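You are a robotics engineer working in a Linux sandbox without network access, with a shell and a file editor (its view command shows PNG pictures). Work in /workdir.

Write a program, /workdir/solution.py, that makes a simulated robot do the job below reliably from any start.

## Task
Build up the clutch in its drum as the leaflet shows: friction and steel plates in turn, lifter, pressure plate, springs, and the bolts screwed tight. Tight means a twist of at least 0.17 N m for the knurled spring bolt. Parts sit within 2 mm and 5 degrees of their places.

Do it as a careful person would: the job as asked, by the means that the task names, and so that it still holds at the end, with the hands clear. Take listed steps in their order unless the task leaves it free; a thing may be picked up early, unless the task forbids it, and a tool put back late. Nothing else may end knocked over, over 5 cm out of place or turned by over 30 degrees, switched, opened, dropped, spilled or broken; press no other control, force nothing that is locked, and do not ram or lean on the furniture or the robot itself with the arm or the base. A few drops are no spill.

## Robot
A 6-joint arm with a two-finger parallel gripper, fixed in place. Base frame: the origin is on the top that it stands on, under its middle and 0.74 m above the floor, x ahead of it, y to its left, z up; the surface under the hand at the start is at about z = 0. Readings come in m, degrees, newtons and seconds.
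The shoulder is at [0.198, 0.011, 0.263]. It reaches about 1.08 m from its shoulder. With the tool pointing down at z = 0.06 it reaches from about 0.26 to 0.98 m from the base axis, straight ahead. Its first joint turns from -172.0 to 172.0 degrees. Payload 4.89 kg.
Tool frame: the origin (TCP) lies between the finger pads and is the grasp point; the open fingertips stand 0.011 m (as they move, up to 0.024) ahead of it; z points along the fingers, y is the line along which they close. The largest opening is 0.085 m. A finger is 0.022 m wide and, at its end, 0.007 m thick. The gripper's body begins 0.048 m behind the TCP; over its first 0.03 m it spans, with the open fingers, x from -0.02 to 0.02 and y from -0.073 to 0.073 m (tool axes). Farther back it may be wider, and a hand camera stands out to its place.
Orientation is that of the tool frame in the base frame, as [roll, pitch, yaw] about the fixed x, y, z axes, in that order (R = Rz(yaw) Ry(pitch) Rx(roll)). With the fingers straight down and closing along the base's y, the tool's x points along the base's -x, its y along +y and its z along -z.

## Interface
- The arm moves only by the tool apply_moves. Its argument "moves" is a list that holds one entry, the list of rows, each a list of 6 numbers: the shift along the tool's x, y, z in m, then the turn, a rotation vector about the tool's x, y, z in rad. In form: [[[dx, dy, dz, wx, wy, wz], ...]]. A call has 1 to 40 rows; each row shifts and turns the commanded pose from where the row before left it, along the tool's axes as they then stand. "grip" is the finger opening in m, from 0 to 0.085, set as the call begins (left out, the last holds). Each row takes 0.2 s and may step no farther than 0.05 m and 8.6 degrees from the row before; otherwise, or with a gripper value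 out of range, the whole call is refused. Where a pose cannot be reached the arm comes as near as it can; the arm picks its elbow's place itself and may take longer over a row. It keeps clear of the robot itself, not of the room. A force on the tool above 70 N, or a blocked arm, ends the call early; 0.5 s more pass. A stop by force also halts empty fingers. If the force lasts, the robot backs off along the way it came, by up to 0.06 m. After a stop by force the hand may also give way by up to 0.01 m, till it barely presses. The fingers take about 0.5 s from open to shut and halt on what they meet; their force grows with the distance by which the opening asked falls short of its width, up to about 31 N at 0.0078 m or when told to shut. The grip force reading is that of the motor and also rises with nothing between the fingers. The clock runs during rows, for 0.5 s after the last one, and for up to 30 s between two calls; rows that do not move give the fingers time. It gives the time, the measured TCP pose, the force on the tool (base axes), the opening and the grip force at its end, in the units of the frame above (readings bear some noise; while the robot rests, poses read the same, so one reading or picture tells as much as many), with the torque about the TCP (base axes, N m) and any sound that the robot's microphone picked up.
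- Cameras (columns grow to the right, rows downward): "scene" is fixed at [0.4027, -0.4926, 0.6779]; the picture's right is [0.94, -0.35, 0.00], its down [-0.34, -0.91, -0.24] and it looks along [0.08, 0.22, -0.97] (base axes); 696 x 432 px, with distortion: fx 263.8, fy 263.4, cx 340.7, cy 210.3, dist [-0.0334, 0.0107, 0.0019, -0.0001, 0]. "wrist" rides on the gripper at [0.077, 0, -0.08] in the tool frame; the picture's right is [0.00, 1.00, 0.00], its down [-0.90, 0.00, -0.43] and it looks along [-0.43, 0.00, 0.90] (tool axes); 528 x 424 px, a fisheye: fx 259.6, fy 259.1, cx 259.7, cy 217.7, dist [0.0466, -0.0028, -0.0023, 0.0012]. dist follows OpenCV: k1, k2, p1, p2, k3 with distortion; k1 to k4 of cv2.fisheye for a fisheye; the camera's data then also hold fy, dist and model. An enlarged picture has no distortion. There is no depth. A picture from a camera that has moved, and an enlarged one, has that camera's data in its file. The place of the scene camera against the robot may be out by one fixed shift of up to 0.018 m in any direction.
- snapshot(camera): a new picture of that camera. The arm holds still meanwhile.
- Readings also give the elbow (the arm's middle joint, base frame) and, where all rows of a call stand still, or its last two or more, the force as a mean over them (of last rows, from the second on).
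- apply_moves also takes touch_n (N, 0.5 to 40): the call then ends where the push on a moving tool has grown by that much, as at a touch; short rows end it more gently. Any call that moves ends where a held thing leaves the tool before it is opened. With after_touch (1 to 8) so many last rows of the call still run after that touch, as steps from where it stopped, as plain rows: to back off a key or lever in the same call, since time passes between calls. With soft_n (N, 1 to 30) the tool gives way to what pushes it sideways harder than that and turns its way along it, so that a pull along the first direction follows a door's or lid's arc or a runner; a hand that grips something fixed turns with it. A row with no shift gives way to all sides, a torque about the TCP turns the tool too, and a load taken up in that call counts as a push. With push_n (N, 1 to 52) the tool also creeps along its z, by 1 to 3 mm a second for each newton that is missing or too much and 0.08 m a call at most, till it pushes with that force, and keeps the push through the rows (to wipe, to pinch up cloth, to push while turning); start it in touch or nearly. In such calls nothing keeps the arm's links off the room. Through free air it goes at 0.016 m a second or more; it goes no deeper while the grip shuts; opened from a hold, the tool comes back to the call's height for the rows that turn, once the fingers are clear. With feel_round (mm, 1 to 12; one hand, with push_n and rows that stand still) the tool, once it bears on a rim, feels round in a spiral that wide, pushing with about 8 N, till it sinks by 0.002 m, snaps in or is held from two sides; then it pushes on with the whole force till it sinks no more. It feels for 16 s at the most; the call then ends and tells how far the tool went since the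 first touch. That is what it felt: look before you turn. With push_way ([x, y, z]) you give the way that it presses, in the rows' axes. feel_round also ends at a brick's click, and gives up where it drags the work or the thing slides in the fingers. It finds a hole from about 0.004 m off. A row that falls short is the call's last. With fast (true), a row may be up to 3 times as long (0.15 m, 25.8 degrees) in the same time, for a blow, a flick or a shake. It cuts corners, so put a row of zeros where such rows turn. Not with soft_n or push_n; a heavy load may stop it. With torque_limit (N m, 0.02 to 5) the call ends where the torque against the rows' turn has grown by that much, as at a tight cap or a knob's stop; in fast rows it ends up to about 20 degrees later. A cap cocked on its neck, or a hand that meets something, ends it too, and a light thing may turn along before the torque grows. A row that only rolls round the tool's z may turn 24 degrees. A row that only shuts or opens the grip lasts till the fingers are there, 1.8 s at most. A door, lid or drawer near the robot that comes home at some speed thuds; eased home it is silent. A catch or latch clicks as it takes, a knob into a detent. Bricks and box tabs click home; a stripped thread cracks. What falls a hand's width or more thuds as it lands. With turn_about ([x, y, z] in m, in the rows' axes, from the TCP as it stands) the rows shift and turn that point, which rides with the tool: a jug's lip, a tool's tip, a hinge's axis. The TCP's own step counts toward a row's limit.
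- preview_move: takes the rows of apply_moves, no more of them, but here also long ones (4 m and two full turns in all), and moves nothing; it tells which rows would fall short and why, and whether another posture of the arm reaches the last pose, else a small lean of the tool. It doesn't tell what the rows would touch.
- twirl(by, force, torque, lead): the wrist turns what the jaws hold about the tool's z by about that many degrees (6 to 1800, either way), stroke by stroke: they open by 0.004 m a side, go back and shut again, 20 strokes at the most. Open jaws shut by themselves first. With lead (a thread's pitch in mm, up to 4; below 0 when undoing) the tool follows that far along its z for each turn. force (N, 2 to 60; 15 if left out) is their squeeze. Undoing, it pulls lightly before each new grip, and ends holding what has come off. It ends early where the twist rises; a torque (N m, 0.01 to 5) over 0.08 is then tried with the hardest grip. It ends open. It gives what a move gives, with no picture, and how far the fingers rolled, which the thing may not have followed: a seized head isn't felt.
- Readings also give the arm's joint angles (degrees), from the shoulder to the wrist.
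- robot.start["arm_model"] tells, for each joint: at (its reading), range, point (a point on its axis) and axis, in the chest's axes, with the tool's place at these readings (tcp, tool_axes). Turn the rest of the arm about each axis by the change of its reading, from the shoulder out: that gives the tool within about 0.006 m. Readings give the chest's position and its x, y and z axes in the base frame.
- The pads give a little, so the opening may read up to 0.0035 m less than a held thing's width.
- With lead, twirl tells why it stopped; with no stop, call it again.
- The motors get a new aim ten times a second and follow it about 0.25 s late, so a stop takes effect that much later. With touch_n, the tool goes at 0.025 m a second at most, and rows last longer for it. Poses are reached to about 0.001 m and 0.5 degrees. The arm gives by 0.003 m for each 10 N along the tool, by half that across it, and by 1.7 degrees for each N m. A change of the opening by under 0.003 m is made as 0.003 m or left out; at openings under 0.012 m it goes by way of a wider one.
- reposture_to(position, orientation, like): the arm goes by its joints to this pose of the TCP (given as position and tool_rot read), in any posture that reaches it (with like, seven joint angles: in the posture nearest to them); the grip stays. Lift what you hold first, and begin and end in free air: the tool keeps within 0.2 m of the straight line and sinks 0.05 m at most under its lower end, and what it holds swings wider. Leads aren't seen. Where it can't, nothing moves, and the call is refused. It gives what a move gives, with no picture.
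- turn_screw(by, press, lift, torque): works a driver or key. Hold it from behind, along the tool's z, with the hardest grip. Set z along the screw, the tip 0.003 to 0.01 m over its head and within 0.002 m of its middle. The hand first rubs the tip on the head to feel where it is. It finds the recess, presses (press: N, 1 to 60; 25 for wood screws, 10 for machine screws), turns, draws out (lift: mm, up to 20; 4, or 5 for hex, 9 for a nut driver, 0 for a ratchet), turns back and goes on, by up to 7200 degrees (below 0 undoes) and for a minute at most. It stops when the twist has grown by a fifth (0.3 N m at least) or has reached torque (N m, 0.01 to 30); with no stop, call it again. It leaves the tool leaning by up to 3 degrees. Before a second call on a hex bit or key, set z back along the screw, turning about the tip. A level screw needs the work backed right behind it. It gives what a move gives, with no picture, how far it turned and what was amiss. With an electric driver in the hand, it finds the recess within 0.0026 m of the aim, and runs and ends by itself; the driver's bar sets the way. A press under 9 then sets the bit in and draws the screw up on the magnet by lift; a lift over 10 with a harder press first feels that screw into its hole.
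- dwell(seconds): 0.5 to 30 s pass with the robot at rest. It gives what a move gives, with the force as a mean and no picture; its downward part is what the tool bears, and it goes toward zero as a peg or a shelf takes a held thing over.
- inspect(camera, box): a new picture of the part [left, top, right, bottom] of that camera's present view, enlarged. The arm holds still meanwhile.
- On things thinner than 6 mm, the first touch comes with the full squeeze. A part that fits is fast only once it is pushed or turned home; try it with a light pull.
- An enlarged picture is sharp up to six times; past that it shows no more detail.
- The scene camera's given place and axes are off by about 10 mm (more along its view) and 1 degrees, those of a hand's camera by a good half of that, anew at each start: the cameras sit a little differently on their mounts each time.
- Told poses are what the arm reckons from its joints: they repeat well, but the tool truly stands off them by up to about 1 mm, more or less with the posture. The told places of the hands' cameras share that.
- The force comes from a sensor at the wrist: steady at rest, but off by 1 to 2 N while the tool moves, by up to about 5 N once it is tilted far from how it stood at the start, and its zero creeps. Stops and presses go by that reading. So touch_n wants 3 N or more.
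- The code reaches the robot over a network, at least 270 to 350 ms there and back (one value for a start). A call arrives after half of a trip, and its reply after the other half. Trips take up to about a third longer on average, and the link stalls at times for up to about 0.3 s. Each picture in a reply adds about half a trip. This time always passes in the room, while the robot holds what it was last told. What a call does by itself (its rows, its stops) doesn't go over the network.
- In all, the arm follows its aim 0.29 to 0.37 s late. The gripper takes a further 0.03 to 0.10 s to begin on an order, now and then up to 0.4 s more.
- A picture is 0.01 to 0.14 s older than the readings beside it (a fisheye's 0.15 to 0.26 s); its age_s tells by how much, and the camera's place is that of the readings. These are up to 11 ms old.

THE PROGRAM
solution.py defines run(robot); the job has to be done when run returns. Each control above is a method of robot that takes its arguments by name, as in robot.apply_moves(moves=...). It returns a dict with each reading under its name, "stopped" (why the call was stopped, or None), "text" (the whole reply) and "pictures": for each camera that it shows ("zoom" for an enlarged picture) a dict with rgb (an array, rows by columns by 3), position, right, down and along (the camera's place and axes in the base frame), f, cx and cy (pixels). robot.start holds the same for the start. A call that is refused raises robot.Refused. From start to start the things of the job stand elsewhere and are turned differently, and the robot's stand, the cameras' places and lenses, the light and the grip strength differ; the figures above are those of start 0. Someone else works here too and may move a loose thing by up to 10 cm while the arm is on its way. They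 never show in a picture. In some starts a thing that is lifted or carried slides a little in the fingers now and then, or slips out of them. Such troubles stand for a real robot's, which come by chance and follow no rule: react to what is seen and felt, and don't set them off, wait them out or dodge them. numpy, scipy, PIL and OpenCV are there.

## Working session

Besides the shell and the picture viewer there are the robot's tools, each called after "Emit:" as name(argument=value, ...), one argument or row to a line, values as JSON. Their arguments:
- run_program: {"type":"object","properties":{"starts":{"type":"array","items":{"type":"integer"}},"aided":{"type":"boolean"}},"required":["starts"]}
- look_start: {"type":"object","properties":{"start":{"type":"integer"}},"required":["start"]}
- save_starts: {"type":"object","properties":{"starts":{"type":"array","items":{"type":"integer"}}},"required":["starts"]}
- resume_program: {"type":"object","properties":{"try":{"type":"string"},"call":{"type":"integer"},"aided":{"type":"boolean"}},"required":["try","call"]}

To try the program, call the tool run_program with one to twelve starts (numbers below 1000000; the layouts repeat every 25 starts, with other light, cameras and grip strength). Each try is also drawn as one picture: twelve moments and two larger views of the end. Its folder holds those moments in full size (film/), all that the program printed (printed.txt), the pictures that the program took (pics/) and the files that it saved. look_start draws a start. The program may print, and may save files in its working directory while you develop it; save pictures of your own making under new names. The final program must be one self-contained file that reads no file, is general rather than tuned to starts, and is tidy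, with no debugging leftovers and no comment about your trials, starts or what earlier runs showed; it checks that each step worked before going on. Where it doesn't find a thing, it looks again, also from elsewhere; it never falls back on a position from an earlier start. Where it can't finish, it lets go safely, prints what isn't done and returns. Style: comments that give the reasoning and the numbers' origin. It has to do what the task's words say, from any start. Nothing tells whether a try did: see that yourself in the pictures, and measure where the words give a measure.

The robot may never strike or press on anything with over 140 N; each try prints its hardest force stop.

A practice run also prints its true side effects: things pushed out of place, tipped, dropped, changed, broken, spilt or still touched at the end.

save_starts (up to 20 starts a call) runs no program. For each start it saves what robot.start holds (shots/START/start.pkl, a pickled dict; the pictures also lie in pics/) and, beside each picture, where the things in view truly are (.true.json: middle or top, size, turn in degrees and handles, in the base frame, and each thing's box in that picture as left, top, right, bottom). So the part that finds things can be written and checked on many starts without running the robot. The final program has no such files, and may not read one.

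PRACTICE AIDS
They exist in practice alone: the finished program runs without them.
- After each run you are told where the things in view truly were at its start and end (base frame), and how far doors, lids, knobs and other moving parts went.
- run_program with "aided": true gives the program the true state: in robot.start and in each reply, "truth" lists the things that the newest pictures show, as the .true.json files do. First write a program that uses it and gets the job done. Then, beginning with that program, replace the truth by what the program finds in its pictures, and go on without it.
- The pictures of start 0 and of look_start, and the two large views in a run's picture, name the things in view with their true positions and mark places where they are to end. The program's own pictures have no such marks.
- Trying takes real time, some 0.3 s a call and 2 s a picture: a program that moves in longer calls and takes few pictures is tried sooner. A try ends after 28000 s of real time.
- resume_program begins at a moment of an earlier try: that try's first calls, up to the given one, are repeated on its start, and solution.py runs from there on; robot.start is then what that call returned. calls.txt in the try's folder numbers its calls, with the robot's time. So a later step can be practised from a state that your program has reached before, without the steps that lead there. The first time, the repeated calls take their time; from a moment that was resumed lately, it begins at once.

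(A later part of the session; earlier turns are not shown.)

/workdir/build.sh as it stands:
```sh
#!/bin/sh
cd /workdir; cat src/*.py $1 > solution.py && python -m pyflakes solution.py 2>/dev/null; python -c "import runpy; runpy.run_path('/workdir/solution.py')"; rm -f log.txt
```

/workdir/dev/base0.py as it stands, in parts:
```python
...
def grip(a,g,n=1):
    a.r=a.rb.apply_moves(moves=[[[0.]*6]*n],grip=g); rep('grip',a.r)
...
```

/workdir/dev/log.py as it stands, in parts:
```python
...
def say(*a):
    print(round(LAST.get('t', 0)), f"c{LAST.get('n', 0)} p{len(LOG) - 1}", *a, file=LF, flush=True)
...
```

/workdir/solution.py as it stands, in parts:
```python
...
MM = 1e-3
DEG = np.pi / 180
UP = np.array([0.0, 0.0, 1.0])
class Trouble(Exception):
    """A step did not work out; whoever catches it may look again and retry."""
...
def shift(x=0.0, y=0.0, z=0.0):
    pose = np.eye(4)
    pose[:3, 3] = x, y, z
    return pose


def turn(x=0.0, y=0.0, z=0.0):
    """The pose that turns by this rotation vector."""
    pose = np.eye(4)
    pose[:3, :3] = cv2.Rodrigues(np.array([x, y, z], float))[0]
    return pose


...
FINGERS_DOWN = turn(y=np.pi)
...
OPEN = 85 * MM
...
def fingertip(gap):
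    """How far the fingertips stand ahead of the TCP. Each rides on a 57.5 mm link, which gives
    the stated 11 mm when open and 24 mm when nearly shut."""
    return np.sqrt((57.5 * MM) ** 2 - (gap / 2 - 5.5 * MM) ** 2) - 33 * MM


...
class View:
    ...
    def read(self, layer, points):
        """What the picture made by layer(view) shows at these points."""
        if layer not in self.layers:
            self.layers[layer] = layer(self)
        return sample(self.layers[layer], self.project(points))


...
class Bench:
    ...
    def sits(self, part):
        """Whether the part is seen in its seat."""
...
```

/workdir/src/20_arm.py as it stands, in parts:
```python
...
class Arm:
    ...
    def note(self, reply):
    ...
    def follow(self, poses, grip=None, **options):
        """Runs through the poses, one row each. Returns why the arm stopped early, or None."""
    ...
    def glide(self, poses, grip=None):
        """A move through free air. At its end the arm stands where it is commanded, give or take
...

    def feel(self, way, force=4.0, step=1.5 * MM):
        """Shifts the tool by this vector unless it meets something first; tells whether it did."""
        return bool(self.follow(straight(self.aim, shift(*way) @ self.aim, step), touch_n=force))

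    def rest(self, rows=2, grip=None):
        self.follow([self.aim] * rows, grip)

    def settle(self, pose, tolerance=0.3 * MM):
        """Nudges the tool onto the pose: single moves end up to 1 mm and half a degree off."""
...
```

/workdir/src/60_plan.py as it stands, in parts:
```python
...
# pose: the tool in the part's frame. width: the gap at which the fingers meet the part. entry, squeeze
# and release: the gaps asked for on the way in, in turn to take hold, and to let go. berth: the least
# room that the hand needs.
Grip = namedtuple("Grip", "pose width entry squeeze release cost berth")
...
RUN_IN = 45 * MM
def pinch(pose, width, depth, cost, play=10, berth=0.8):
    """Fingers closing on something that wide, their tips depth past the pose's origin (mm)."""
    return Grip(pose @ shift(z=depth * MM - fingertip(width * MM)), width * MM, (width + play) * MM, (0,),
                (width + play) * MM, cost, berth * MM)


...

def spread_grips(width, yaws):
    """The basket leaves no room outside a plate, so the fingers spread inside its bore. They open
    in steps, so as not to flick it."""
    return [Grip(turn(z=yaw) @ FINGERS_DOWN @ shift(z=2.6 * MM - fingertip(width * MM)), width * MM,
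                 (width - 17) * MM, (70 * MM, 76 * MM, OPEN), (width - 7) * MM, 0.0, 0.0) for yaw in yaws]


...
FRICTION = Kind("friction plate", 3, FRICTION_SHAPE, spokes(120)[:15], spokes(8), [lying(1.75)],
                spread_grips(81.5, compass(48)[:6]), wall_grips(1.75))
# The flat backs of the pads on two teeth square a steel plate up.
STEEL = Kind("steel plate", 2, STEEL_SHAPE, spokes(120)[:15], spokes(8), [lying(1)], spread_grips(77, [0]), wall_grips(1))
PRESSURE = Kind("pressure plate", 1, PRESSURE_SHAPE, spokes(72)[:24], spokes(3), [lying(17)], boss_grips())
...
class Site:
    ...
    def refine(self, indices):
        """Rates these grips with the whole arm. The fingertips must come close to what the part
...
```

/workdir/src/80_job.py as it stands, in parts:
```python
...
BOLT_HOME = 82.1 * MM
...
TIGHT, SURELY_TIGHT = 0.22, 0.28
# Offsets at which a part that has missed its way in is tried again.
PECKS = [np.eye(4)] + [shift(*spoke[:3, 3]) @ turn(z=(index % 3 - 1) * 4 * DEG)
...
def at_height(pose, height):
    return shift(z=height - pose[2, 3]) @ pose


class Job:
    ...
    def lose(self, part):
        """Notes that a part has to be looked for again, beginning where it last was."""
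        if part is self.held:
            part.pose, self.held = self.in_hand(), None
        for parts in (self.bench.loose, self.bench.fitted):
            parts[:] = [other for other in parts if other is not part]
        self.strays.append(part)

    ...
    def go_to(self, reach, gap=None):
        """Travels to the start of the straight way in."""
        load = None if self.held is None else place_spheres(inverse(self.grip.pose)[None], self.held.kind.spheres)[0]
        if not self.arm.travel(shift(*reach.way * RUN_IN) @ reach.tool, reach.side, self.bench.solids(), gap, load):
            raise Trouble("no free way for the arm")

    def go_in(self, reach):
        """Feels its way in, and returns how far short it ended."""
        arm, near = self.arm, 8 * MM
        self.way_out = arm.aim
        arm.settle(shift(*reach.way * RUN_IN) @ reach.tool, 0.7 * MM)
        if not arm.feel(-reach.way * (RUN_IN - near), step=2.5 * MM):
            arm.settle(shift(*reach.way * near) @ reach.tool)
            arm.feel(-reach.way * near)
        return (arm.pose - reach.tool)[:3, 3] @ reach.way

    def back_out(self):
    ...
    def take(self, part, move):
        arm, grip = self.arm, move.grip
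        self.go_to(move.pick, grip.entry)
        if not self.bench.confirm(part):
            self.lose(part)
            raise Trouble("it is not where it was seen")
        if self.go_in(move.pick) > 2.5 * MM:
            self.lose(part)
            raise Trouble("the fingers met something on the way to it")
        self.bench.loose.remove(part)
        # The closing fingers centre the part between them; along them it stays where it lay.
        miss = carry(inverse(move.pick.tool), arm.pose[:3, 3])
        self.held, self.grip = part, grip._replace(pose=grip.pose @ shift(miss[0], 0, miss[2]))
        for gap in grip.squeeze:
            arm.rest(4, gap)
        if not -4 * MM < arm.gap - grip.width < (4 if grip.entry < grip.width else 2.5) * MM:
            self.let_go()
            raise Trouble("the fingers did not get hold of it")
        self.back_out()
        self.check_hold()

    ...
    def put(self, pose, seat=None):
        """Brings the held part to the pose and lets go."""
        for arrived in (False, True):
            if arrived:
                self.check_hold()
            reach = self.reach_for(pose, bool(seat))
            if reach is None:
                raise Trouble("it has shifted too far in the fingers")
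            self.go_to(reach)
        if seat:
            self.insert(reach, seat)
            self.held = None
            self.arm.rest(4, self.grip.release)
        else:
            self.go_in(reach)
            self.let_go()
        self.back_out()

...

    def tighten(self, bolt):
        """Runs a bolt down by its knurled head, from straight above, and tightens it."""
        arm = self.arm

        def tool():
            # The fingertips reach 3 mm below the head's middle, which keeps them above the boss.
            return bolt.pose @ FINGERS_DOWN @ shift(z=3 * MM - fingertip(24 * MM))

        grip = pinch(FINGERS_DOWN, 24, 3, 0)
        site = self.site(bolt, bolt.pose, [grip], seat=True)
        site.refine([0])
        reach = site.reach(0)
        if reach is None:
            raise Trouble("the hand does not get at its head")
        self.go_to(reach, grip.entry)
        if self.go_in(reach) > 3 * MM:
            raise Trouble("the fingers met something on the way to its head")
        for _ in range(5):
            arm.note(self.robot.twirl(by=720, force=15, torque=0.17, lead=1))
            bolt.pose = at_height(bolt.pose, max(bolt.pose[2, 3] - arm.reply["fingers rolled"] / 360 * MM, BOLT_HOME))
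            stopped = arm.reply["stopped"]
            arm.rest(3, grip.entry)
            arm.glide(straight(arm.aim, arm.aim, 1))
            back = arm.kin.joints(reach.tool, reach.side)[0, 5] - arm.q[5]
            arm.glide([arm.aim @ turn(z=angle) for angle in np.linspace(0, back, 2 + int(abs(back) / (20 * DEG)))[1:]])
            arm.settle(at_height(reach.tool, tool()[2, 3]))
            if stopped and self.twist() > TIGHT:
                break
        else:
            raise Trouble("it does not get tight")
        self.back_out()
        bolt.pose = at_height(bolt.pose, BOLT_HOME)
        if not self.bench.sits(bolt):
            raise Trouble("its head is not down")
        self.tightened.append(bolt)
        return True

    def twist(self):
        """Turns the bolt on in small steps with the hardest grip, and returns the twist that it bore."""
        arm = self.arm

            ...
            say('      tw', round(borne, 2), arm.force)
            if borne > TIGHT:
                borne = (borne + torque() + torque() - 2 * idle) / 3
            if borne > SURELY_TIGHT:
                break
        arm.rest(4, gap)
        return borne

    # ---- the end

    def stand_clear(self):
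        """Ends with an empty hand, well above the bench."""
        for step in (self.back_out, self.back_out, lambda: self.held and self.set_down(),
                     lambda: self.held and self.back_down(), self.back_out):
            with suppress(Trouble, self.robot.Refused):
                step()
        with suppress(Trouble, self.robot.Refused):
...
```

View /workdir/runs/028_start4/film.png

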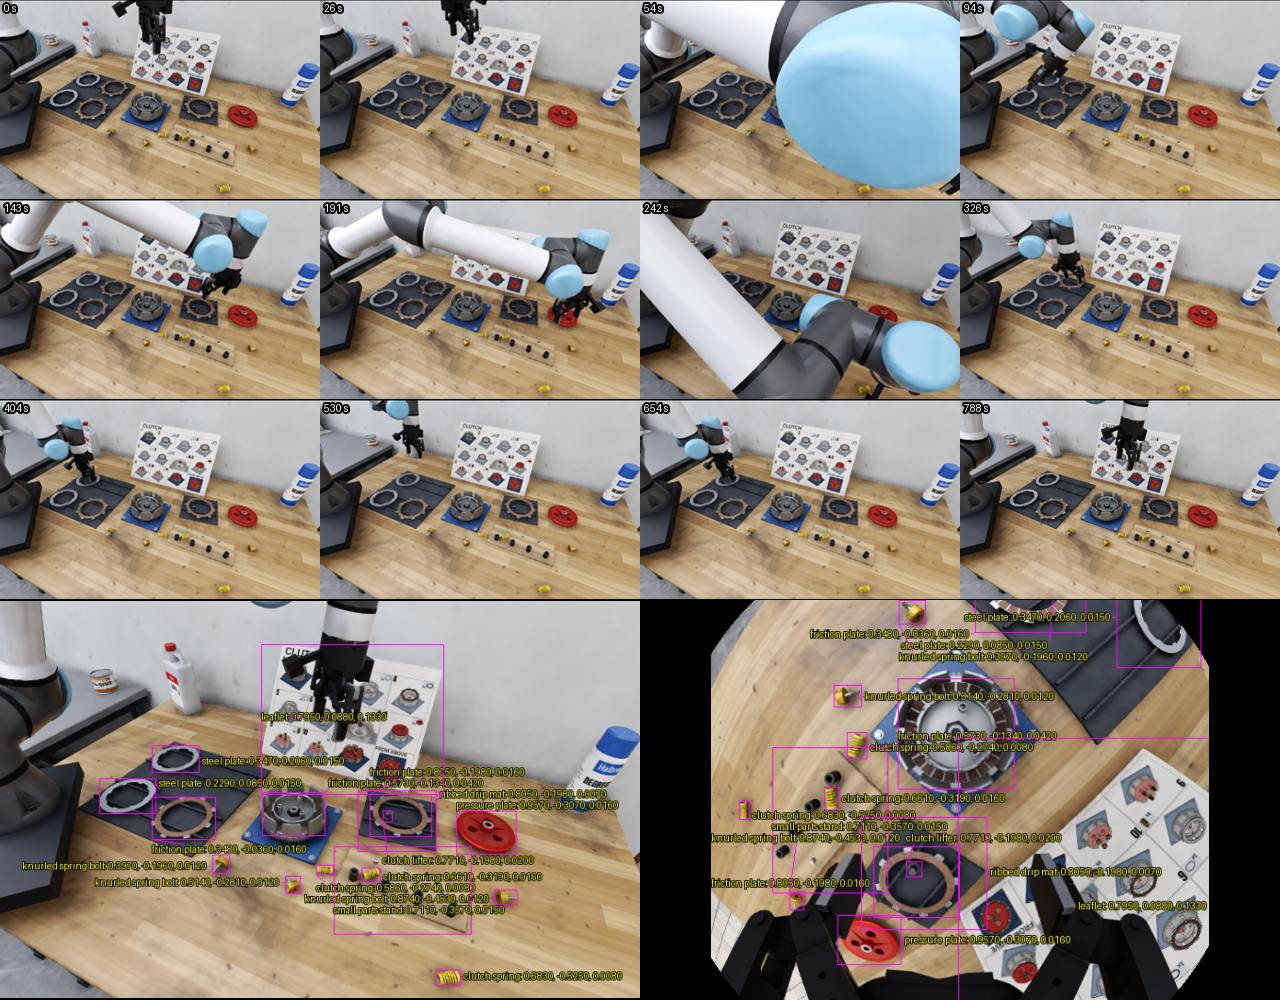

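```bash
cd /workdir && for r in runs/0{07,08,09,10,11,12}_start9; do echo == $r; grep -i -n -m12 -E "steel|spread|85" $r/printed.txt | cut -c1-170; done | head -70
```

```text
== runs/007_start9
3:    steel plate [0.772, 0.621, 0.015] -118.0 0
4:grip 57.0 [0.7616, 0.5972, 0.0324] [179.9, 0.1, 151.1] F [-0.2, -0.1, 0.1] T [0.01, -0.03, 0.0] gap 0.0852 0.1  {'mean force': [-0.18, -0.17, 0.24]}
5:    steel plate [0.772, 0.621, 0.015] -118.0 0
6:up 58.9 [0.7643, 0.604, 0.0564] [179.7, 0.3, 151.0] F [-0.1, -0.2, -0.8] T [0.02, -0.01, -0.02] gap 0.0852 0.1  {'out of reach, approached as far as the arm can': 'row 
9:grip 64.2 [0.6478, 0.3323, 0.065] [179.8, 0.0, 140.1] F [-3.8, -28.8, 10.5] T [-0.51, 0.4, 0.79] gap 0.0856 0.4  {'mean force': [-3.95, -29.53, 10.89], 'stops so far': 
10:in 68.6 [0.6191, 0.2689, 0.0743] [178.1, -0.4, 139.0] F [1.5, 1.4, 0.0] T [-0.02, 0.09, -0.01] gap 0.0852 0.2 stopped in row 10: the force on the tool changed by as mu
18:grip 86.2 [0.7974, 0.3833, 0.0241] [179.7, -0.1, 140.7] F [0.2, 0.1, 0.2] T [0.0, 0.0, 0.0] gap 0.0852 0.1  {'mean force': [0.13, 0.18, -0.02], 'stops so far': '2, the
25:in 98.0 [0.6084, 0.2397, 0.0686] [-180.0, 0.0, 113.0] F [0.2, -0.4, 1.3] T [0.06, 0.03, 0.0] gap 0.0852 0.1 stopped in row 14: the force on the tool changed by as much
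== runs/008_start9
1:[0.34748523 0.18790502 0.31339841]
2:h 5.4 [0.3317, 0.2046, 0.2691] [-179.5, 27.7, -46.1] F [0.0, 1.5, -0.2] T [-0.18, 0.0, 0.06] gap 0.0852 0.0  
5:p 20.2 [0.2939, 0.0196, 0.3062] [177.1, 8.7, -32.0] F [0.3, 0.3, -0.7] T [-0.02, 0.06, 0.0] gap 0.0852 0.0  {'out of reach, approached as far as the arm can': 'row 20 (
6:p 22.1 [0.2796, 0.0007, 0.2837] [178.0, 12.6, -41.1] F [-0.2, 0.6, -0.1] T [-0.08, -0.02, 0.01] gap 0.0852 0.1  {'out of reach, approached as far as the arm can': 'row 
7:arm 29.1 [0.7535, 0.2003, 0.2539] [-158.5, 54.9, -163.8] F [0.2, 0.1, -2.0] T [-0.04, -0.2, -0.03] gap 0.0852 0.1  
8:arm 31.8 [0.5528, 0.2318, 0.133] [-167.6, 11.5, -179.2] F [0.3, -0.4, -0.8] T [0.05, 0.02, 0.02] gap 0.0852 0.1  
9:grip 33.7 [0.5534, 0.2318, 0.1331] [-167.7, 11.4, -179.2] F [0.5, -0.5, -0.6] T [0.07, 0.05, 0.01] gap 0.0852 0.1  {'mean force': [0.25, -0.5, -0.59]}
10:grip 35.1 [0.5534, 0.2318, 0.1331] [-167.7, 11.4, -179.2] F [0.2, -0.6, -0.4] T [0.08, 0.02, 0.02] gap 0.0852 0.0  {'mean force': [0.26, -0.5, -0.61]}
11:grip 36.5 [0.5534, 0.2318, 0.1331] [-167.7, 11.4, -179.2] F [0.3, -0.6, -0.5] T [0.08, 0.04, 0.02] gap 0.0852 0.1  {'mean force': [0.27, -0.51, -0.61]}
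12:fix 38.3 [0.4999, 0.1496, 0.0499] [-179.9, 0.1, -179.8] F [0.5, 0.0, -0.4] T [0.01, 0.08, 0.01] gap 0.0852 0.1  
13:fix 39.5 [0.4999, 0.1497, 0.0498] [-179.8, 0.1, 179.6] F [0.9, -0.2, -0.6] T [0.03, 0.14, 0.01] gap 0.0852 0.0  
14:fix 40.8 [0.5005, 0.1505, 0.0498] [179.8, -0.3, -179.9] F [0.0, -0.3, 0.0] T [0.04, 0.02, 0.01] gap 0.0852 0.0  
== runs/009_start9
1:down 57.2 [0.7301, 0.5854, 0.0317] [-179.7, -0.1, 129.4] F [0.2, -0.1, -0.3] T [0.0, 0.04, 0.01] gap 0.0276 0.1  
2:pinch 59.0 [0.73, 0.5853, 0.0317] [-179.7, -0.1, 129.4] F [0.3, -0.4, 0.0] T [0.01, 0.13, 0.02] gap 0.0144 21.5  
3:    pinched steel plate [0.771, 0.621, 0.045] -118.0 0
4:    pinched steel plate [0.664, 0.487, 0.046] -118.0 0
6:    set steel plate [0.664, 0.487, 0.015] -117.0 0
10:g 86.0 [0.6649, 0.4866, 0.0258] [180.0, -0.1, 152.1] F [0.5, -0.6, -1.4] T [0.08, 0.06, -0.01] gap 0.0856 0.0  
11:    up steel plate [0.665, 0.487, 0.052] -118.0 0
12:over 100.6 [0.6084, 0.2401, 0.0908] [180.0, 0.1, 135.2] F [-0.1, 0.0, -1.5] T [0.01, 0.0, -0.01] gap 0.0856 0.0  
13:    held steel plate [0.608, 0.24, 0.083] -134.0 0
14:in 104.1 [0.6086, 0.2399, 0.0754] [180.0, 0.1, 135.2] F [0.3, -0.3, -1.3] T [0.05, 0.05, 0.0] gap 0.0856 0.1  
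16:    rel steel plate [0.608, 0.24, 0.045] -134.0 0
26:rel 142.4 [0.6085, 0.2398, 0.0762] [179.8, -0.3, 158.0] F [1.1, 0.8, 0.3] T [0.08, 0.07, 0.0] gap 0.0688 1.3  
== runs/010_start9
1:in 228.7 [0.6079, 0.2392, 0.0755] [179.8, 0.2, 135.1] F [-0.2, 0.0, -0.7] T [-0.01, -0.02, 0.0] gap 0.0856 0.0  
3:    rel steel plate [0.608, 0.24, 0.045] -134.0 0
4:    rel steel plate [0.608, 0.241, 0.05] -90.0 0
== runs/011_start9
== runs/012_start9
34:up 428.5 [0.3557, -0.1385, 0.081] [-179.9, -0.1, 161.1] F [-0.3, 0.5, -1.9] T [-0.06, -0.01, 0.0] gap 0.0232 25.3  
```

```bash
cd /workdir && grep -n -A42 "^def run" runs/009_start9/solution.py | cut -c1-200; grep -n -B1 -A14 "def pick_ring\|def spread\|def take_ring" runs/009_start9/solution.py | cut -c1-200 | head -50
```

```text
472:def run(robot):
473-    a=Arm(robot); D=DR[:2,3]
474-    def pinch(P,ang,Q,lean):
475-        G=turn(z=ang*DEG)@shift(0.055,0,0.009)@turn(y=-lean*DEG*np.sign(np.cos((ang-41)*DEG)))@turn(z=90*DEG)@FINGERS_DOWN@shift(z=-fingertip(0.015))
476-        T=shift(*P)@G
477-        a.travel(shift(z=0.04)@T,W,grip=0.028); a.touch(T); rep('down',a); a.rest(3,0.005); rep('pinch',a)
478-        a.line(shift(z=0.03)@T); shot(a,'pinched',name='steel')
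479-        T=shift(*Q)@G; a.line(shift(z=0.03)@T); shot(a,'pinched',name='steel'); a.touch(T); rep('set',a); a.rest(3,0.028); a.line(shift(z=0.05)@T); shot(a,'set',name='steel')
480-    def plate(P,pyaw,tyaw,g,name):
481-        a.travel(down(*P,0.05,tyaw),W,grip=g)
482-        a.touch(down(*P,0.0075+fingertip(g),tyaw)); rep('down',a)
483-        for gg in (0.07,0.076,0.085): a.rest(2,gg); rep('g',a)
484-        a.line(down(*P,0.06,tyaw)); shot(a,'up',name=name)
485-        y=tyaw+wrap(-135-pyaw,45)
486-        a.travel(down(*D,0.11,y),W,load=np.array([[0,0,0,0.03]])); a.line(down(*D,0.09,y)); a.settle(down(*D,0.09,y)); rep('over',a); shot(a,'held',name=name)
487-        a.touch(down(*D,0.0755,y)); rep('in',a)
488-        a.rest(3,0.068); rep('rel',a); shot(a,'rel',name=name)
489-        a.line(down(*D,0.12,y))
490-    Q=[0.66515,0.4874]
491-    pinch([0.7729,0.6206],-118-22.5,Q,0)
492-    plate(Q,-118,-28,0.060,'steel')
493-    plate([0.7965,0.3825],-107,-39,0.064,'fric')
494-    pinch([0.904,0.5155],-96-45,Q,10)
495-    plate(Q,-96,-28.5,0.064,'steel')
496-    plate([0.551,0.015],-91,-45,0.064,'fric')
```

```bash
cd /workdir && python - <<'EOF'
import re
def sub(path, old, new, count=1):
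    s = open(path).read()
    assert s.count(old) >= 1, (path, old)
    open(path, 'w').write(s.replace(old, new, count))
P='src/60_plan.py'
sub(P, """# and release: the gaps asked for on the way in, in turn to take hold, and to let go. berth: the least
# room that the hand needs.""", """# and release: the gaps asked for on the way in, to take hold, and to let go. berth: the least room
# that the hand needs.""")
sub(P, "(width + play) * MM, (0,),", "(width + play) * MM, 0,")
sub(P, '''def spread_grips(width, yaws):
    """The basket leaves no room outside a plate, so the fingers spread inside its bore. They open
    in steps, so as not to flick it."""
    return [Grip(turn(z=yaw) @ FINGERS_DOWN @ shift(z=2.6 * MM - fingertip(width * MM)), width * MM,
                 (width - 17) * MM, (70 * MM, 76 * MM, OPEN), (width - 7) * MM, 0.0, 0.0) for yaw in yaws]
''', '''def spread_grips(width, top, yaws):
    """The basket leaves no room outside a plate, so the fingers spread inside its bore. Only
    their last 5 mm are thin enough to go in."""
    return [Grip(turn(z=yaw) @ FINGERS_DOWN @ shift(z=(4.7 - top) * MM - fingertip(width * MM)), width * MM,
                 (width - 9) * MM, OPEN, (width - 5) * MM, 0.0, 0.0) for yaw in yaws]
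''')
sub(P, "spread_grips(81.5, compass", "spread_grips(81.5, 1.5, compass")
sub(P, "spread_grips(77, [0])", "spread_grips(77, 1, [0])")
A='src/20_arm.py'
sub(A, '''    def feel(self, way,''', '''    def roll_to(self, angle):
        """Turns the last joint alone to this angle."""
        by = angle - self.q[5]
        self.glide([self.aim @ turn(z=part) for part in np.linspace(0, by, 2 + int(abs(by) / (20 * DEG)))[1:]])

    def feel(self, way,''')
J='src/80_job.py'
sub(J, '''    def go_in(self, reach):
        """Feels its way in, and returns how far short it ended."""
        arm, near = self.arm, 8 * MM
        self.way_out = arm.aim
        arm.settle(shift(*reach.way * RUN_IN) @ reach.tool, 0.7 * MM)
        if not arm.feel(-reach.way * (RUN_IN - near), step=2.5 * MM):
            arm.settle(shift(*reach.way * near) @ reach.tool)
            arm.feel(-reach.way * near)
        return (arm.pose - reach.tool)[:3, 3] @ reach.way
''', '''    def go_in(self, reach, grip):
        """Feels its way in, and returns how far short it ended. Spread fingers come forward as
        they close, so for them the way ends higher."""
        arm, near, end = self.arm, 9 * MM, SPREAD_RISE if grip.squeeze else 0
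        self.way_out = arm.aim
        arm.settle(shift(*reach.way * RUN_IN) @ reach.tool, 0.7 * MM)
        if not arm.feel(reach.way * (near - RUN_IN), step=2.5 * MM):
            arm.settle(shift(*reach.way * near) @ reach.tool)
            arm.feel(reach.way * (end - near))
        return (arm.pose - reach.tool)[:3, 3] @ reach.way - end
''')
sub(J, "# Offsets at which a part", "SPREAD_RISE = 3.5 * MM\n# Offsets at which a part")
sub(J, '''        if self.go_in(move.pick) > 2.5 * MM:
            self.lose(part)
            raise Trouble("the fingers met something on the way to it")
        self.bench.loose.remove(part)
''', '''        if self.go_in(move.pick, grip) > 2.5 * MM:
            self.lose(part)
            raise Trouble("the fingers met something on the way to it")
        if grip.squeeze:
            arm.rest(4, grip.width - 1.5 * MM)
            arm.feel((move.pick.tool - arm.pose)[2, 3] * UP, step=0.7 * MM)
        self.bench.loose.remove(part)
''')
sub(J, '''        for gap in grip.squeeze:
            arm.rest(4, gap)
        if not -4 * MM < arm.gap - grip.width < (4 if grip.entry < grip.width else 2.5) * MM:
''', '''        arm.rest(4, grip.squeeze)
        # Spread fingers give at their joints, so their gap tells nothing.
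        if not grip.squeeze and not -4 * MM < arm.gap - grip.width < 2.5 * MM:
''')
sub(J, "            self.go_in(reach)\n", "            self.go_in(reach, self.grip)\n")
s=open(J).read()
a=s.index("    def tighten(self, bolt):"); b=s.index("    # ---- the end")
s=s[:a]+'''    def tighten(self, bolt):
        """Runs a bolt down by its knurled head, from straight above, and tightens it."""
        arm = self.arm
        site = self.site(bolt, bolt.pose, [HEAD_GRIP], seat=True)
        site.refine([0])
        reach = site.reach(0)
        if reach is None:
            raise Trouble("the hand does not get at its head")
        self.go_to(reach, HEAD_GRIP.entry)
        roll = arm.q[5]
        if self.go_in(reach, HEAD_GRIP) > 3 * MM:
            raise Trouble("the fingers met something on the way to its head")
        for _ in range(6):
            arm.note(self.robot.twirl(by=720, force=15, torque=0.17, lead=1))
            say('      twirl', arm.reply["fingers rolled"], arm.reply["strokes"], round((arm.q[5] - roll) / DEG), arm.reply["stopped"])
            bolt.pose = at_height(bolt.pose, max(bolt.pose[2, 3] - arm.reply["fingers rolled"] / 360 * MM, BOLT_HOME))
            stiff = arm.reply["stopped"]
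            arm.rest(3, HEAD_GRIP.entry)
            arm.roll_to(roll)
            arm.settle(at_height(reach.tool, (bolt.pose @ HEAD_GRIP.pose)[2, 3]))
            if stiff and self.twist() > TIGHT:
                break
        else:
            raise Trouble("it does not get tight")
        self.back_out()
        bolt.pose = at_height(bolt.pose, BOLT_HOME)
        if not self.bench.sits(bolt):
            raise Trouble("its head is not down")
        self.tightened.append(bolt)
        return True

    def twist(self):
        """Turns the bolt on in small steps with the hardest grip, and returns the twist that it bore."""
        arm = self.arm

        def torque():
            arm.rest()
            return arm.reply["ft_torque"][2]

        arm.roll_to(min(arm.q[5], arm.kin.limits[5, 1] - 180 * DEG))
        idle = np.mean([torque() for _ in range(3)])
        arm.rest(5, 0)
        for _ in range(12):
            arm.follow([arm.aim @ turn(z=15 * DEG)] * 2)
            borne = arm.reply["ft_torque"][2] - idle
            say('      tw', round(borne, 2), arm.force)
            if borne > TIGHT:
                borne = (borne + torque() + torque() - 2 * idle) / 3
            if borne > SURELY_TIGHT:
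                break
        arm.rest(4, HEAD_GRIP.entry)
        return borne

'''+s[b:]
s=s.replace("SPREAD_RISE = 3.5 * MM\n", "SPREAD_RISE = 3.5 * MM\n# The fingertips reach 3 mm below the middle of a bolt's head, which keeps them above the boss.\nHEAD_GRIP = pinch(FINGERS_DOWN, 24, 3, 0)\n")
open(J,'w').write(s)
EOF
cat > dev/sub.py <<'EOF'
def sub(path, old, new, count=1):
    import glob
    path = glob.glob(f'/workdir/src/{path}*')[0] if '/' not in path else path
    s = open(path).read()
    assert s.count(old) >= 1, (path, old)
    open(path, 'w').write(s.replace(old, new, count))
def cut(path, first, last, new):
    """replace from `first` up to (not including) `last` (None = end)"""
    import glob
    path = glob.glob(f'/workdir/src/{path}*')[0] if '/' not in path else path
    s = open(path).read()
    a = s.index(first); b = len(s) if last is None else s.index(last, a + 1)
    open(path, 'w').write(s[:a] + new + s[b:])
EOF
./build.sh dev/log.py && python -m pyflakes solution.py 2>/dev/null | head; python -c "import ast;ast.parse(open('solution.py').read())"
```

```text
(no output)
```

Emit:
run_program(
  starts=[3,4,6],
  aided=true,
)

```text
start 3: the program ran to its end; ended at 2503 s after 934 calls; force stops 0; side effects: none; picture: runs/029_start3/film.png
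truly, at the start (base frame, m): friction plate middle [0.151, 0.698, 0.016], turned -101.0 degrees; steel plate middle [0.183, 0.865, 0.015], turned -90.0 degrees; friction plate middle [0.316, 0.666, 0.016], turned -79.0 degrees; steel plate middle [0.348, 0.833, 0.015], turned -68.0 degrees; friction plate middle [0.429, 0.25, 0.016], turned -46.0 degrees; clutch lifter middle [0.23, 0.357, 0.014], turned -168.0 degrees; pressure plate middle [0.407, 0.024, 0.016], turned 75.0 degrees; clutch spring middle [0.47, 0.481, 0.008], turned 10.0 degrees; clutch spring middle [0.092, 0.469, 0.008], turned -14.0 degrees; clutch spring middle [0.182, 0.378, 0.008], turned -84.0 degrees; knurled spring bolt middle [0.116, 0.189, 0.012], turned 35.0 degrees; knurled spring bolt middle [0.254, 0.31, 0.02], turned 154.0 degrees; knurled spring bolt middle [0.075, 0.361, 0.012], turned -140.0 degrees; leaflet middle [0.624, 0.45, 0.133], turned -90.0 degrees; ribbed drip mat middle [0.429, 0.25, 0.007], turned -90.0 degrees
truly, at the end (base frame, m): friction plate middle [0.31, 0.45, 0.052], turned 90.0 degrees; friction plate middle [0.309, 0.45, 0.047], turned -45.0 degrees; clutch lifter middle [0.31, 0.45, 0.055], turned -71.0 degrees; pressure plate middle [0.31, 0.45, 0.06], turned 30.0 degrees; clutch spring middle [0.34, 0.45, 0.061], turned -90.0 degrees; clutch spring middle [0.295, 0.476, 0.061], turned 30.0 degrees; clutch spring middle [0.295, 0.424, 0.061], turned 106.0 degrees; knurled spring bolt middle [0.295, 0.424, 0.071], turned 118.0 degrees; knurled spring bolt middle [0.295, 0.476, 0.071], turned -128.0 degrees; knurled spring bolt middle [0.34, 0.45, 0.071], turned -161.0 degrees; leaflet middle [0.624, 0.45, 0.133], turned -90.0 degrees; ribbed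 drip mat middle [0.429, 0.25, 0.007], turned -90.0 degrees; small parts stand middle [0.26, 0.189, 0.015], turned -93.0 degrees; ribbed drip mat middle [0.249, 0.765, 0.007], turned -101.0 degrees
bolt: it is not where it was seen
bolt: it does not get tight
The clutch is built up and its three bolts are tight.
calls 934 pics 131 t 2503.2 cpu 153 missing [] fixtures 3

start 4: the program ran to its end; ended at 5973 s after 1250 calls; force stops 0; side effects: none; picture: runs/029_start4/film.png
truly, at the start (base frame, m): friction plate middle [0.348, -0.036, 0.016], turned -46.0 degrees; steel plate middle [0.229, 0.085, 0.015], turned -35.0 degrees; friction plate middle [0.468, 0.081, 0.016], turned -24.0 degrees; steel plate middle [0.35, 0.203, 0.015], turned -13.0 degrees; friction plate middle [0.805, -0.198, 0.016], turned 7.0 degrees; clutch lifter middle [0.771, -0.198, 0.02], turned 25.0 degrees; pressure plate middle [0.957, -0.307, 0.016], turned -51.0 degrees; clutch spring middle [0.661, -0.319, 0.016], turned 91.0 degrees; clutch spring middle [0.586, -0.274, 0.008], turned 63.0 degrees; clutch spring middle [0.683, -0.525, 0.008], turned 75.0 degrees; knurled spring bolt middle [0.397, -0.196, 0.012], turned -137.0 degrees; knurled spring bolt middle [0.874, -0.453, 0.012], turned -26.0 degrees; knurled spring bolt middle [0.514, -0.281, 0.012], turned 101.0 degrees; small parts stand middle [0.711, -0.357, 0.015], turned -45.0 degrees; ribbed drip mat middle [0.805, -0.198, 0.007], turned -37.0 degrees; leaflet middle [0.795, 0.088, 0.133], turned -45.0 degrees
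truly, at the end (base frame, m): friction plate middle [0.573, -0.135, 0.053], turned 135.0 degrees; steel plate middle [0.573, -0.135, 0.05], turned 135.0 degrees; friction plate middle [0.572, -0.134, 0.047], turned 0.0 degrees; friction plate middle [0.573, -0.134, 0.042], turned 180.0 degrees; clutch lifter middle [0.573, -0.134, 0.055], turned 154.0 degrees; pressure plate middle [0.573, -0.134, 0.06], turned 75.0 degrees; clutch spring middle [0.58, -0.162, 0.061], turned 16.0 degrees; clutch spring middle [0.595, -0.113, 0.061], turned -43.0 degrees; clutch spring middle [0.544, -0.126, 0.061], turned 86.0 degrees; knurled spring bolt middle [0.581, -0.163, 0.078], turned -116.0 degrees; knurled spring bolt middle [0.549, -0.126, 0.079], turned 1.0 degrees; knurled spring bolt middle [0.594, -0.113, 0.072], turned 155.0 degrees; ribbed drip mat middle [0.349, 0.083, 0.007], turned -46.0 degrees; leaflet middle [0.795, 0.088, 0.133], turned -45.0 degrees; small parts stand middle [0.711, -0.357, 0.015], turned -45.0 degrees; ribbed drip mat middle [0.805, -0.198, 0.007], turned -37.0 degrees
spring: it is not where it was seen
spring: it is not where it was seen
bolt: it does not get tight
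bolt: it does not get tight
bolt: it does not get tight
bolt: it does not get tight
bolt: it does not get tight
bolt: it does not get tight
bolt: it does not get tight
bolt: it does not get tight
bolt: it does not get tight
bolt: it does not get tight
bolt: it does not get tight
bolt: it does not get tight
Stopped: gave up on a bolt. Not done: tighten a bolt, tighten a bolt.
calls 1250 pics 124 t 5972.9 cpu 159 missing [] fixtures 3

start 6: the program ran to its end; ended at 6073 s after 3256 calls; force stops 0; side effects: none; picture: runs/029_start6/film.png
truly, at the start (base frame, m): friction plate middle [0.34, 0.008, 0.016], turned -43.0 degrees; steel plate middle [0.216, 0.125, 0.015], turned -32.0 degrees; friction plate middle [0.455, 0.13, 0.016], turned -21.0 degrees; steel plate middle [0.331, 0.247, 0.015], turned -10.0 degrees; friction plate middle [0.755, -0.15, 0.016], turned -2.0 degrees; clutch lifter middle [0.549, -0.281, 0.014], turned 9.0 degrees; pressure plate middle [0.865, -0.327, 0.016], turned -48.0 degrees; clutch spring middle [0.477, -0.282, 0.008], turned 35.0 degrees; clutch spring middle [0.526, -0.376, 0.008], turned 49.0 degrees; clutch spring middle [0.554, -0.22, 0.013], turned -128.0 degrees; knurled spring bolt middle [0.441, -0.151, 0.009], turned -162.0 degrees; knurled spring bolt middle [0.605, -0.205, 0.012], turned 139.0 degrees; knurled spring bolt middle [0.672, -0.327, 0.02], turned -131.0 degrees; small parts stand middle [0.675, -0.321, 0.015], turned -45.0 degrees; ribbed drip mat middle [0.755, -0.15, 0.007], turned -46.0 degrees
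truly, at the end (base frame, m): friction plate middle [0.537, -0.099, 0.052], turned 135.0 degrees; steel plate middle [0.537, -0.099, 0.05], turned 135.0 degrees; friction plate middle [0.537, -0.099, 0.042], turned 0.0 degrees; steel plate middle [0.537, -0.099, 0.045], turned 0.0 degrees; friction plate middle [0.537, -0.099, 0.047], turned 0.0 degrees; clutch lifter middle [0.537, -0.099, 0.055], turned -162.0 degrees; pressure plate middle [0.537, -0.098, 0.06], turned 75.0 degrees; clutch spring middle [0.545, -0.127, 0.061], turned -166.0 degrees; clutch spring middle [0.507, -0.063, 0.07], turned 139.0 degrees; clutch spring middle [0.559, -0.077, 0.061], turned 118.0 degrees; knurled spring bolt middle [0.559, -0.078, 0.071], turned -125.0 degrees; knurled spring bolt middle [0.545, -0.128, 0.078], turned -154.0 degrees; knurled spring bolt middle [0.54, -0.048, 0.078], turned 154.0 degrees; ribbed drip mat middle [0.336, 0.127, 0.007], turned -43.0 degrees; ribbed drip mat middle [0.755, -0.15, 0.007], turned -46.0 degrees; small parts stand middle [0.676, -0.322, 0.015], turned -45.0 degrees
pressure plate: it is not where it was seen
bolt: the part left the fingers
bolt: it does not get tight
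bolt: it does not get tight
bolt: it does not get tight
bolt: it does not get tight
bolt: it does not get tight
bolt: it does not get tight
bolt: it does not get tight
bolt: it does not get tight
bolt: it does not get tight
bolt: it does not get tight
bolt: it does not get tight
bolt: it does not get tight
bolt: it does not get tight
bolt: it does not get tight
bolt: it does not get tight
Stopped: gave up on a bolt. Not done: tighten a bolt, tighten a bolt.
calls 3256 pics 125 t 6072.5 cpu 136 missing [] fixtures 3
```

```bash
cd /workdir; grep -E "hold \[|sits [0-9]|confirm [0-9]|> take|!" runs/029_start3/log.txt | sed -E 's/Move.*w([0-9]+) g/w\1 g/; s/\{err/{/g' | cut -c1-260 | awk '{ if ($4=="hold") {sub(/\[\(\[.*\]\), \(/,"(")}; print}' | cut -c1-200 | tail -62
```

```text
525 c185 p63 > take steel plate(347.6 832.5 14.8 y22 t0){ [-0.4 -0.5 -0.2] y-68 t0} w77 g0.0 <0.0 lean0 cam-0.0 s1 way1.0> <0.1 lean0 cam-0.0 s1 way1.0>)
533 c187 p64     confirm 0.94 0.1 0.1
554 c197 p65     hold [0.63 0.86 0.86] ([0.6, 0.7, -2.6], [-0.0, -0.0, -0.0])] { [-0.3 -1.  -2.9] y-68 t0} { [-0.  -1.9 -0.3] y-68 t0} (347.0 831.1 62.7 y158 t0)
561 c199 p66     hold [0.88 0.8  0.8 ] ([-0.0, 0.0, 0.1], [0.0, -0.0, 0.0])] { [ 0.8 -0.3 -0.1] y135 t0} { [ 0.8 -0.2 -0.2] y135 t0} (309.8 448.8 110.8 y0 t0)
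589 c213 p68     sits 0.84 (0.6 -0.0 0.7 y0 t0)
589 c213 p68 > take friction plate(150.3 697.2 15.5 y34 t0){ [-0.7 -0.8 -0.5] y-101 t0} w82 g0.0 <0.0 lean0 cam-0.0 s1 way1.0> <0.0 lean0 cam-0.0 s1 way1.0>)
597 c215 p69     confirm 0.87 0.4 0.1
622 c228 p70     hold [0.84 0.77 0.78] ([0.6, 0.7, -0.8], [0.0, -0.0, -0.0])] { [ 0.2 -0.7 -1.7] y-101 t1} { [ 0.5 -1.4 -1. ] y-101 t1} (150.5 695.6 60.0 y169 t0)
630 c230 p71     hold [0.79 0.71 0.71] ([0.1, 0.1, -0.2], [0.0, -0.0, 0.0])] { [ 0.9 -0.4 -1.2] y90 t0} { [ 0.8 -0.3 -1. ] y90 t0} (309.8 448.7 110.0 y1 t0)
652 c240 p73     sits 0.78 (0.7 -0.4 -0.4 y-0 t0)
652 c240 p73 > take lifter(230.3 356.7 12.7 y-162 t0){ [ 0.3 -0.3 -0.3] y-168 t0} w12 g0.8 <0.0 lean10 cam-0.2 s1 way1.0> <0.0 lean10 cam-0.2 s1 way1.0>)
659 c242 p74     confirm 0.94 0.6 0.4
678 c251 p75     hold [0.73 0.66 0.68] ([-1.1, 0.6, 0.5], [1.0, 0.0, -0.0])] { [ 0.2  0.2 -0.3] y-167 t0} { [ 0.9 -0.2  0.1] y-167 t0} (230.8 355.8 58.1 y-87 t1)
684 c253 p76     hold [0.83 0.79 0.8 ] ([-0.9, 0.1, 1.3], [-0.0, 0.0, 0.0])] { [ 0.7 -0.4  0. ] y-81 t1} { [ 0.8 -0.3 -0. ] y-81 t1} (309.8 448.7 103.0 y0 t0)
709 c265 p78     sits 0.76 (1.0 -0.2 0.2 y0 t0)
709 c265 p78 > take pressure plate(406.1 24.3 16.9 y46 t0){ [-0.9  0.3  0.9] y75 t0} w24 g0.6 <0.0 lean20 cam+0.3 s1 way1.0> <0.0 lean20 cam+0.3 s1 way1.0>)
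715 c267 p79     confirm 0.86 0.5 0.4
736 c277 p80     hold [0.72 0.74 0.71 0.74 0.71 0.74 0.54] ([-0.7, 0.8, -0.8], [-3.0, -1.0, 6.0])] { [-0.8 -0.5  0.1] y69 t0} { [-0.7  0.7  0.6] y69 t0} (406.3 25.7 61.6 y39 t1)
741 c279 p81     hold [0.85 0.76 0.76 0.58 0.77 0.77 0.68] ([-0.1, 0.0, 0.1], [-0.0, -0.0, 0.0])] { [ 0.5 -0.2  1. ] y30 t2} { [ 0.5 -0.2  0.9] y30 t2} (308.5 448.8 106.9 y0 t0)
773 c294 p83     sits 0.75 (0.0 -0.7 0.1 y0 t0)
773 c294 p83 > take spring(469.0 480.3 8.1 y101 t90){ [-1.  -0.7  0.1] y10 t90} w16 g1.3 <0.3 lean50 cam+0.8 s1 way1.0> <0.1 lean40 cam-0.6 s1 way1.0>)
785 c296 p84     confirm 0.85 0.2 0.3
807 c307 p85     hold [0.73 0.68 0.7 ] ([0.1, 0.6, 1.6], [0.0, 0.0, -0.0])] { [ 0.2  0.6 -0.3] y11 t90} { [-0.3 -0.3 -0.2] y11 t90} (467.7 479.7 53.8 y100 t91)
813 c309 p86     hold [0.61 0.58 0.57] ([-1.3, -0.1, 2.2], [-0.0, -0.0, 0.0])] { [-0.  -0.3 -0.1] y-90 t179} { [ 0.1 -0.3 -0.2] y-90 t179} (339.1 450.7 116.8 y0 t1)
843 c323 p88     sits 0.63 (-0.4 0.1 3.1 y-0 t3)
843 c323 p88 > take spring(91.7 469.6 7.9 y77 t90){ [-0.3  0.6 -0.1] y-14 t90} w16 g1.3 <0.3 lean50 cam+0.8 s1 way1.0> <0.1 lean40 cam-0.6 s1 way1.0>)
852 c325 p89     confirm 0.84 0.3 0.2
874 c336 p90     hold [0.68 0.61 0.62] ([0.1, 0.1, 1.1], [-0.0, 0.0, 0.0])] { [ 0.5  0.7 -0.3] y-12 t90} { [ 0.1  0.1 -0.1] y-12 t90} (91.1 469.1 53.9 y77 t90)
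880 c338 p91     hold [0.76 0.71 0.65] ([-0.6, 0.2, 1.4], [0.0, 0.0, -0.0])] { [ 0.1 -0.6 -0.6] y30 t178} { [-0.1 -0.6 -0.9] y30 t178} (293.9 475.4 115.1 y120 t1)
911 c353 p93     sits 0.59 (-0.8 0.3 -1.3 y-0 t3)
911 c353 p93 > take spring(180.9 377.8 8.1 y-173 t90){ [-1.1 -0.2  0.1] y-84 t90} w16 g1.3 <0.3 lean40 cam-0.6 s1 way1.0> <0.3 lean50 cam+0.8 s1 way1.0>)
918 c355 p94     confirm 0.94 0.5 1.1
934 c362 p95     hold [0.85 0.81 0.74] ([0.6, 0.5, -1.2], [0.0, 1.0, 0.0])] { [-1.1 -0.1  0.2] y-84 t90} { [-1.1  0.4  0.4] y-84 t90} (181.9 378.4 54.4 y6 t90)
943 c364 p96     hold [0.74 0.73 0.71] ([1.7, 0.1, -2.3], [0.0, 0.0, 0.0])] { [ 0.3 -0.9  1. ] y105 t0} { [ 0.3 -1.   1.1] y105 t0} (295.3 423.0 117.1 y-165 t1)
974 c379 p98     sits 0.51 (1.1 0.5 -1.4 y0 t1)
974 c379 p98 > take bolt(82.3 367.8 12.0 y40 t90){ [-0.8  0.1 -0. ] y-140 t90} w24 g0.6 <0.1 lean40 cam+0.6 s1 way1.0> <0.3 lean50 cam-0.8 s1 way1.0>)
982 c381 p99     confirm 0.0 0.2 0.3
982 c381 p99 ! take Trouble it is not where it was seen
982 c381 p99 ! fit_part Trouble it is not where it was seen
1004 c391 p104 > take bolt(1.2 426.7 11.7 y-35 t90){ [-0.4  0.7 -0.3] y55 t90} w24 g0.6 <0.5 lean40 cam-0.6 s1 way1.0> <0.3 lean50 cam+0.8 s1 way1.0>)
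1014 c393 p105     confirm 0.93 0.9 0.3
1034 c403 p106     hold [0.71 0.74 0.72] ([1.2, 0.6, -1.7], [0.0, 1.0, 0.0])] { [-0.7 -0.1  0. ] y55 t90} { [ 0.6 -1.8  0.3] y55 t90} (2.2 425.2 57.5 y145 t89)
1041 c405 p107     hold [0.62 0.59 0.59] ([-1.0, 0.2, 1.6], [0.0, 0.0, 0.0])] { [0.2 0.5 0.7] y-78 t2} { [0.1 0.6 0.6] y-78 t2} (339.1 449.6 133.1 y0 t0)
1071 c419 p109     sits 0.81 (1.0 -0.1 -0.8 y0 t3)
1071 c419 p109 > take bolt(262.8 305.6 19.8 y-26 t90){ [-0.7  0.1 -0.2] y154 t90} w24 g0.9 <1.0 lean52 cam+0.7 s1 way1.0> <0.1 lean40 cam-0.6 s1 way1.0>)
1077 c421 p110     confirm 0.92 0.9 0.6
1092 c427 p111     hold [0.83 0.8  0.8 ] ([-1.2, 0.5, -0.6], [-0.0, 1.0, 0.0])] { [-1.  -0.4 -0.1] y70 t90} { [ 0.1 -0.5 -0.5] y70 t90} (264.5 303.8 64.6 y-42 t90)
1099 c429 p112     hold [0.81 0.74 0.75] ([0.2, 0.2, -0.8], [0.0, 1.0, -0.0])] { [-0.4 -0.7 -0.6] y-45 t1} { [-0.5 -0.8 -0.3] y-45 t1} (294.4 474.2 132.2 y120 t1)
1129 c443 p114     sits 0.9 (0.2 -0.2 -0.0 y-0 t3)
1129 c443 p114 > take bolt(106.8 183.2 12.1 y-145 t90){ [-0.6  0.2  0.1] y35 t90} w24 g0.6 <0.4 lean40 cam+0.6 s1 way1.0> <0.1 lean40 cam+0.6 s1 way1.0>)
1139 c445 p115     confirm 0.84 0.3 0.5
1162 c457 p116     hold [0.89 0.79 0.76] ([-0.7, 0.5, 1.6], [0.0, 4.0, -0.0])] { [-0.3 -0.  -0.2] y119 t90} { [-0.6  0.5 -0.3] y119 t90} (106.9 183.3 58.8 y36 t89)
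1171 c459 p117     hold [0.88 0.81 0.83] ([-1.1, 0.3, 1.1], [-0.0, -1.0, 0.0])] { [ 1.1 -1.  -0.2] y-30 t90} { [ 1.2 -1.1 -0.3] y-30 t90} (89.7 490.3 58.8 y-135 t90)
1205 c476 p119 > take bolt(90.3 490.0 11.9 y45 t90){ [-0.1 -0.4 -0.1] y-45 t90} w24 g0.6 <0.1 lean40 cam+0.6 s1 way1.0> <0.3 lean50 cam-0.8 s1 way1.0>)
1216 c478 p120     confirm 0.86 1.5 0.3
1230 c484 p121     hold [0.86 0.81 0.83] ([-2.6, 0.6, 2.4], [-0.0, 3.0, 0.0])] { [-0.3 -0.4  0.6] y-46 t90} { [-0.2  0.6  0.6] y-46 t90} (91.3 491.9 57.5 y44 t91)
1236 c486 p122     hold [0.86 0.75 0.81] ([-2.9, 0.3, 2.9], [0.0, -2.0, -0.0])] { [-0.6 -0.7 -0.6] y-153 t1} { [-0.5 -0.6 -0.5] y-153 t1} (294.4 424.4 134.0 y16 t0)
1267 c500 p124     sits 0.88 (-0.5 0.5 -0.1 y0 t1)
1778 c696 p124 ! tighten Trouble it does not get tight
1875 c744 p126     sits 0.84 (0.7 -0.5 -0.6 y0 t2)
2229 c873 p128     sits 0.85 (-0.5 -0.5 -0.4 y0 t2)
2499 c933 p130     sits 0.88 (-0.2 0.6 -0.7 y-0 t3)
```

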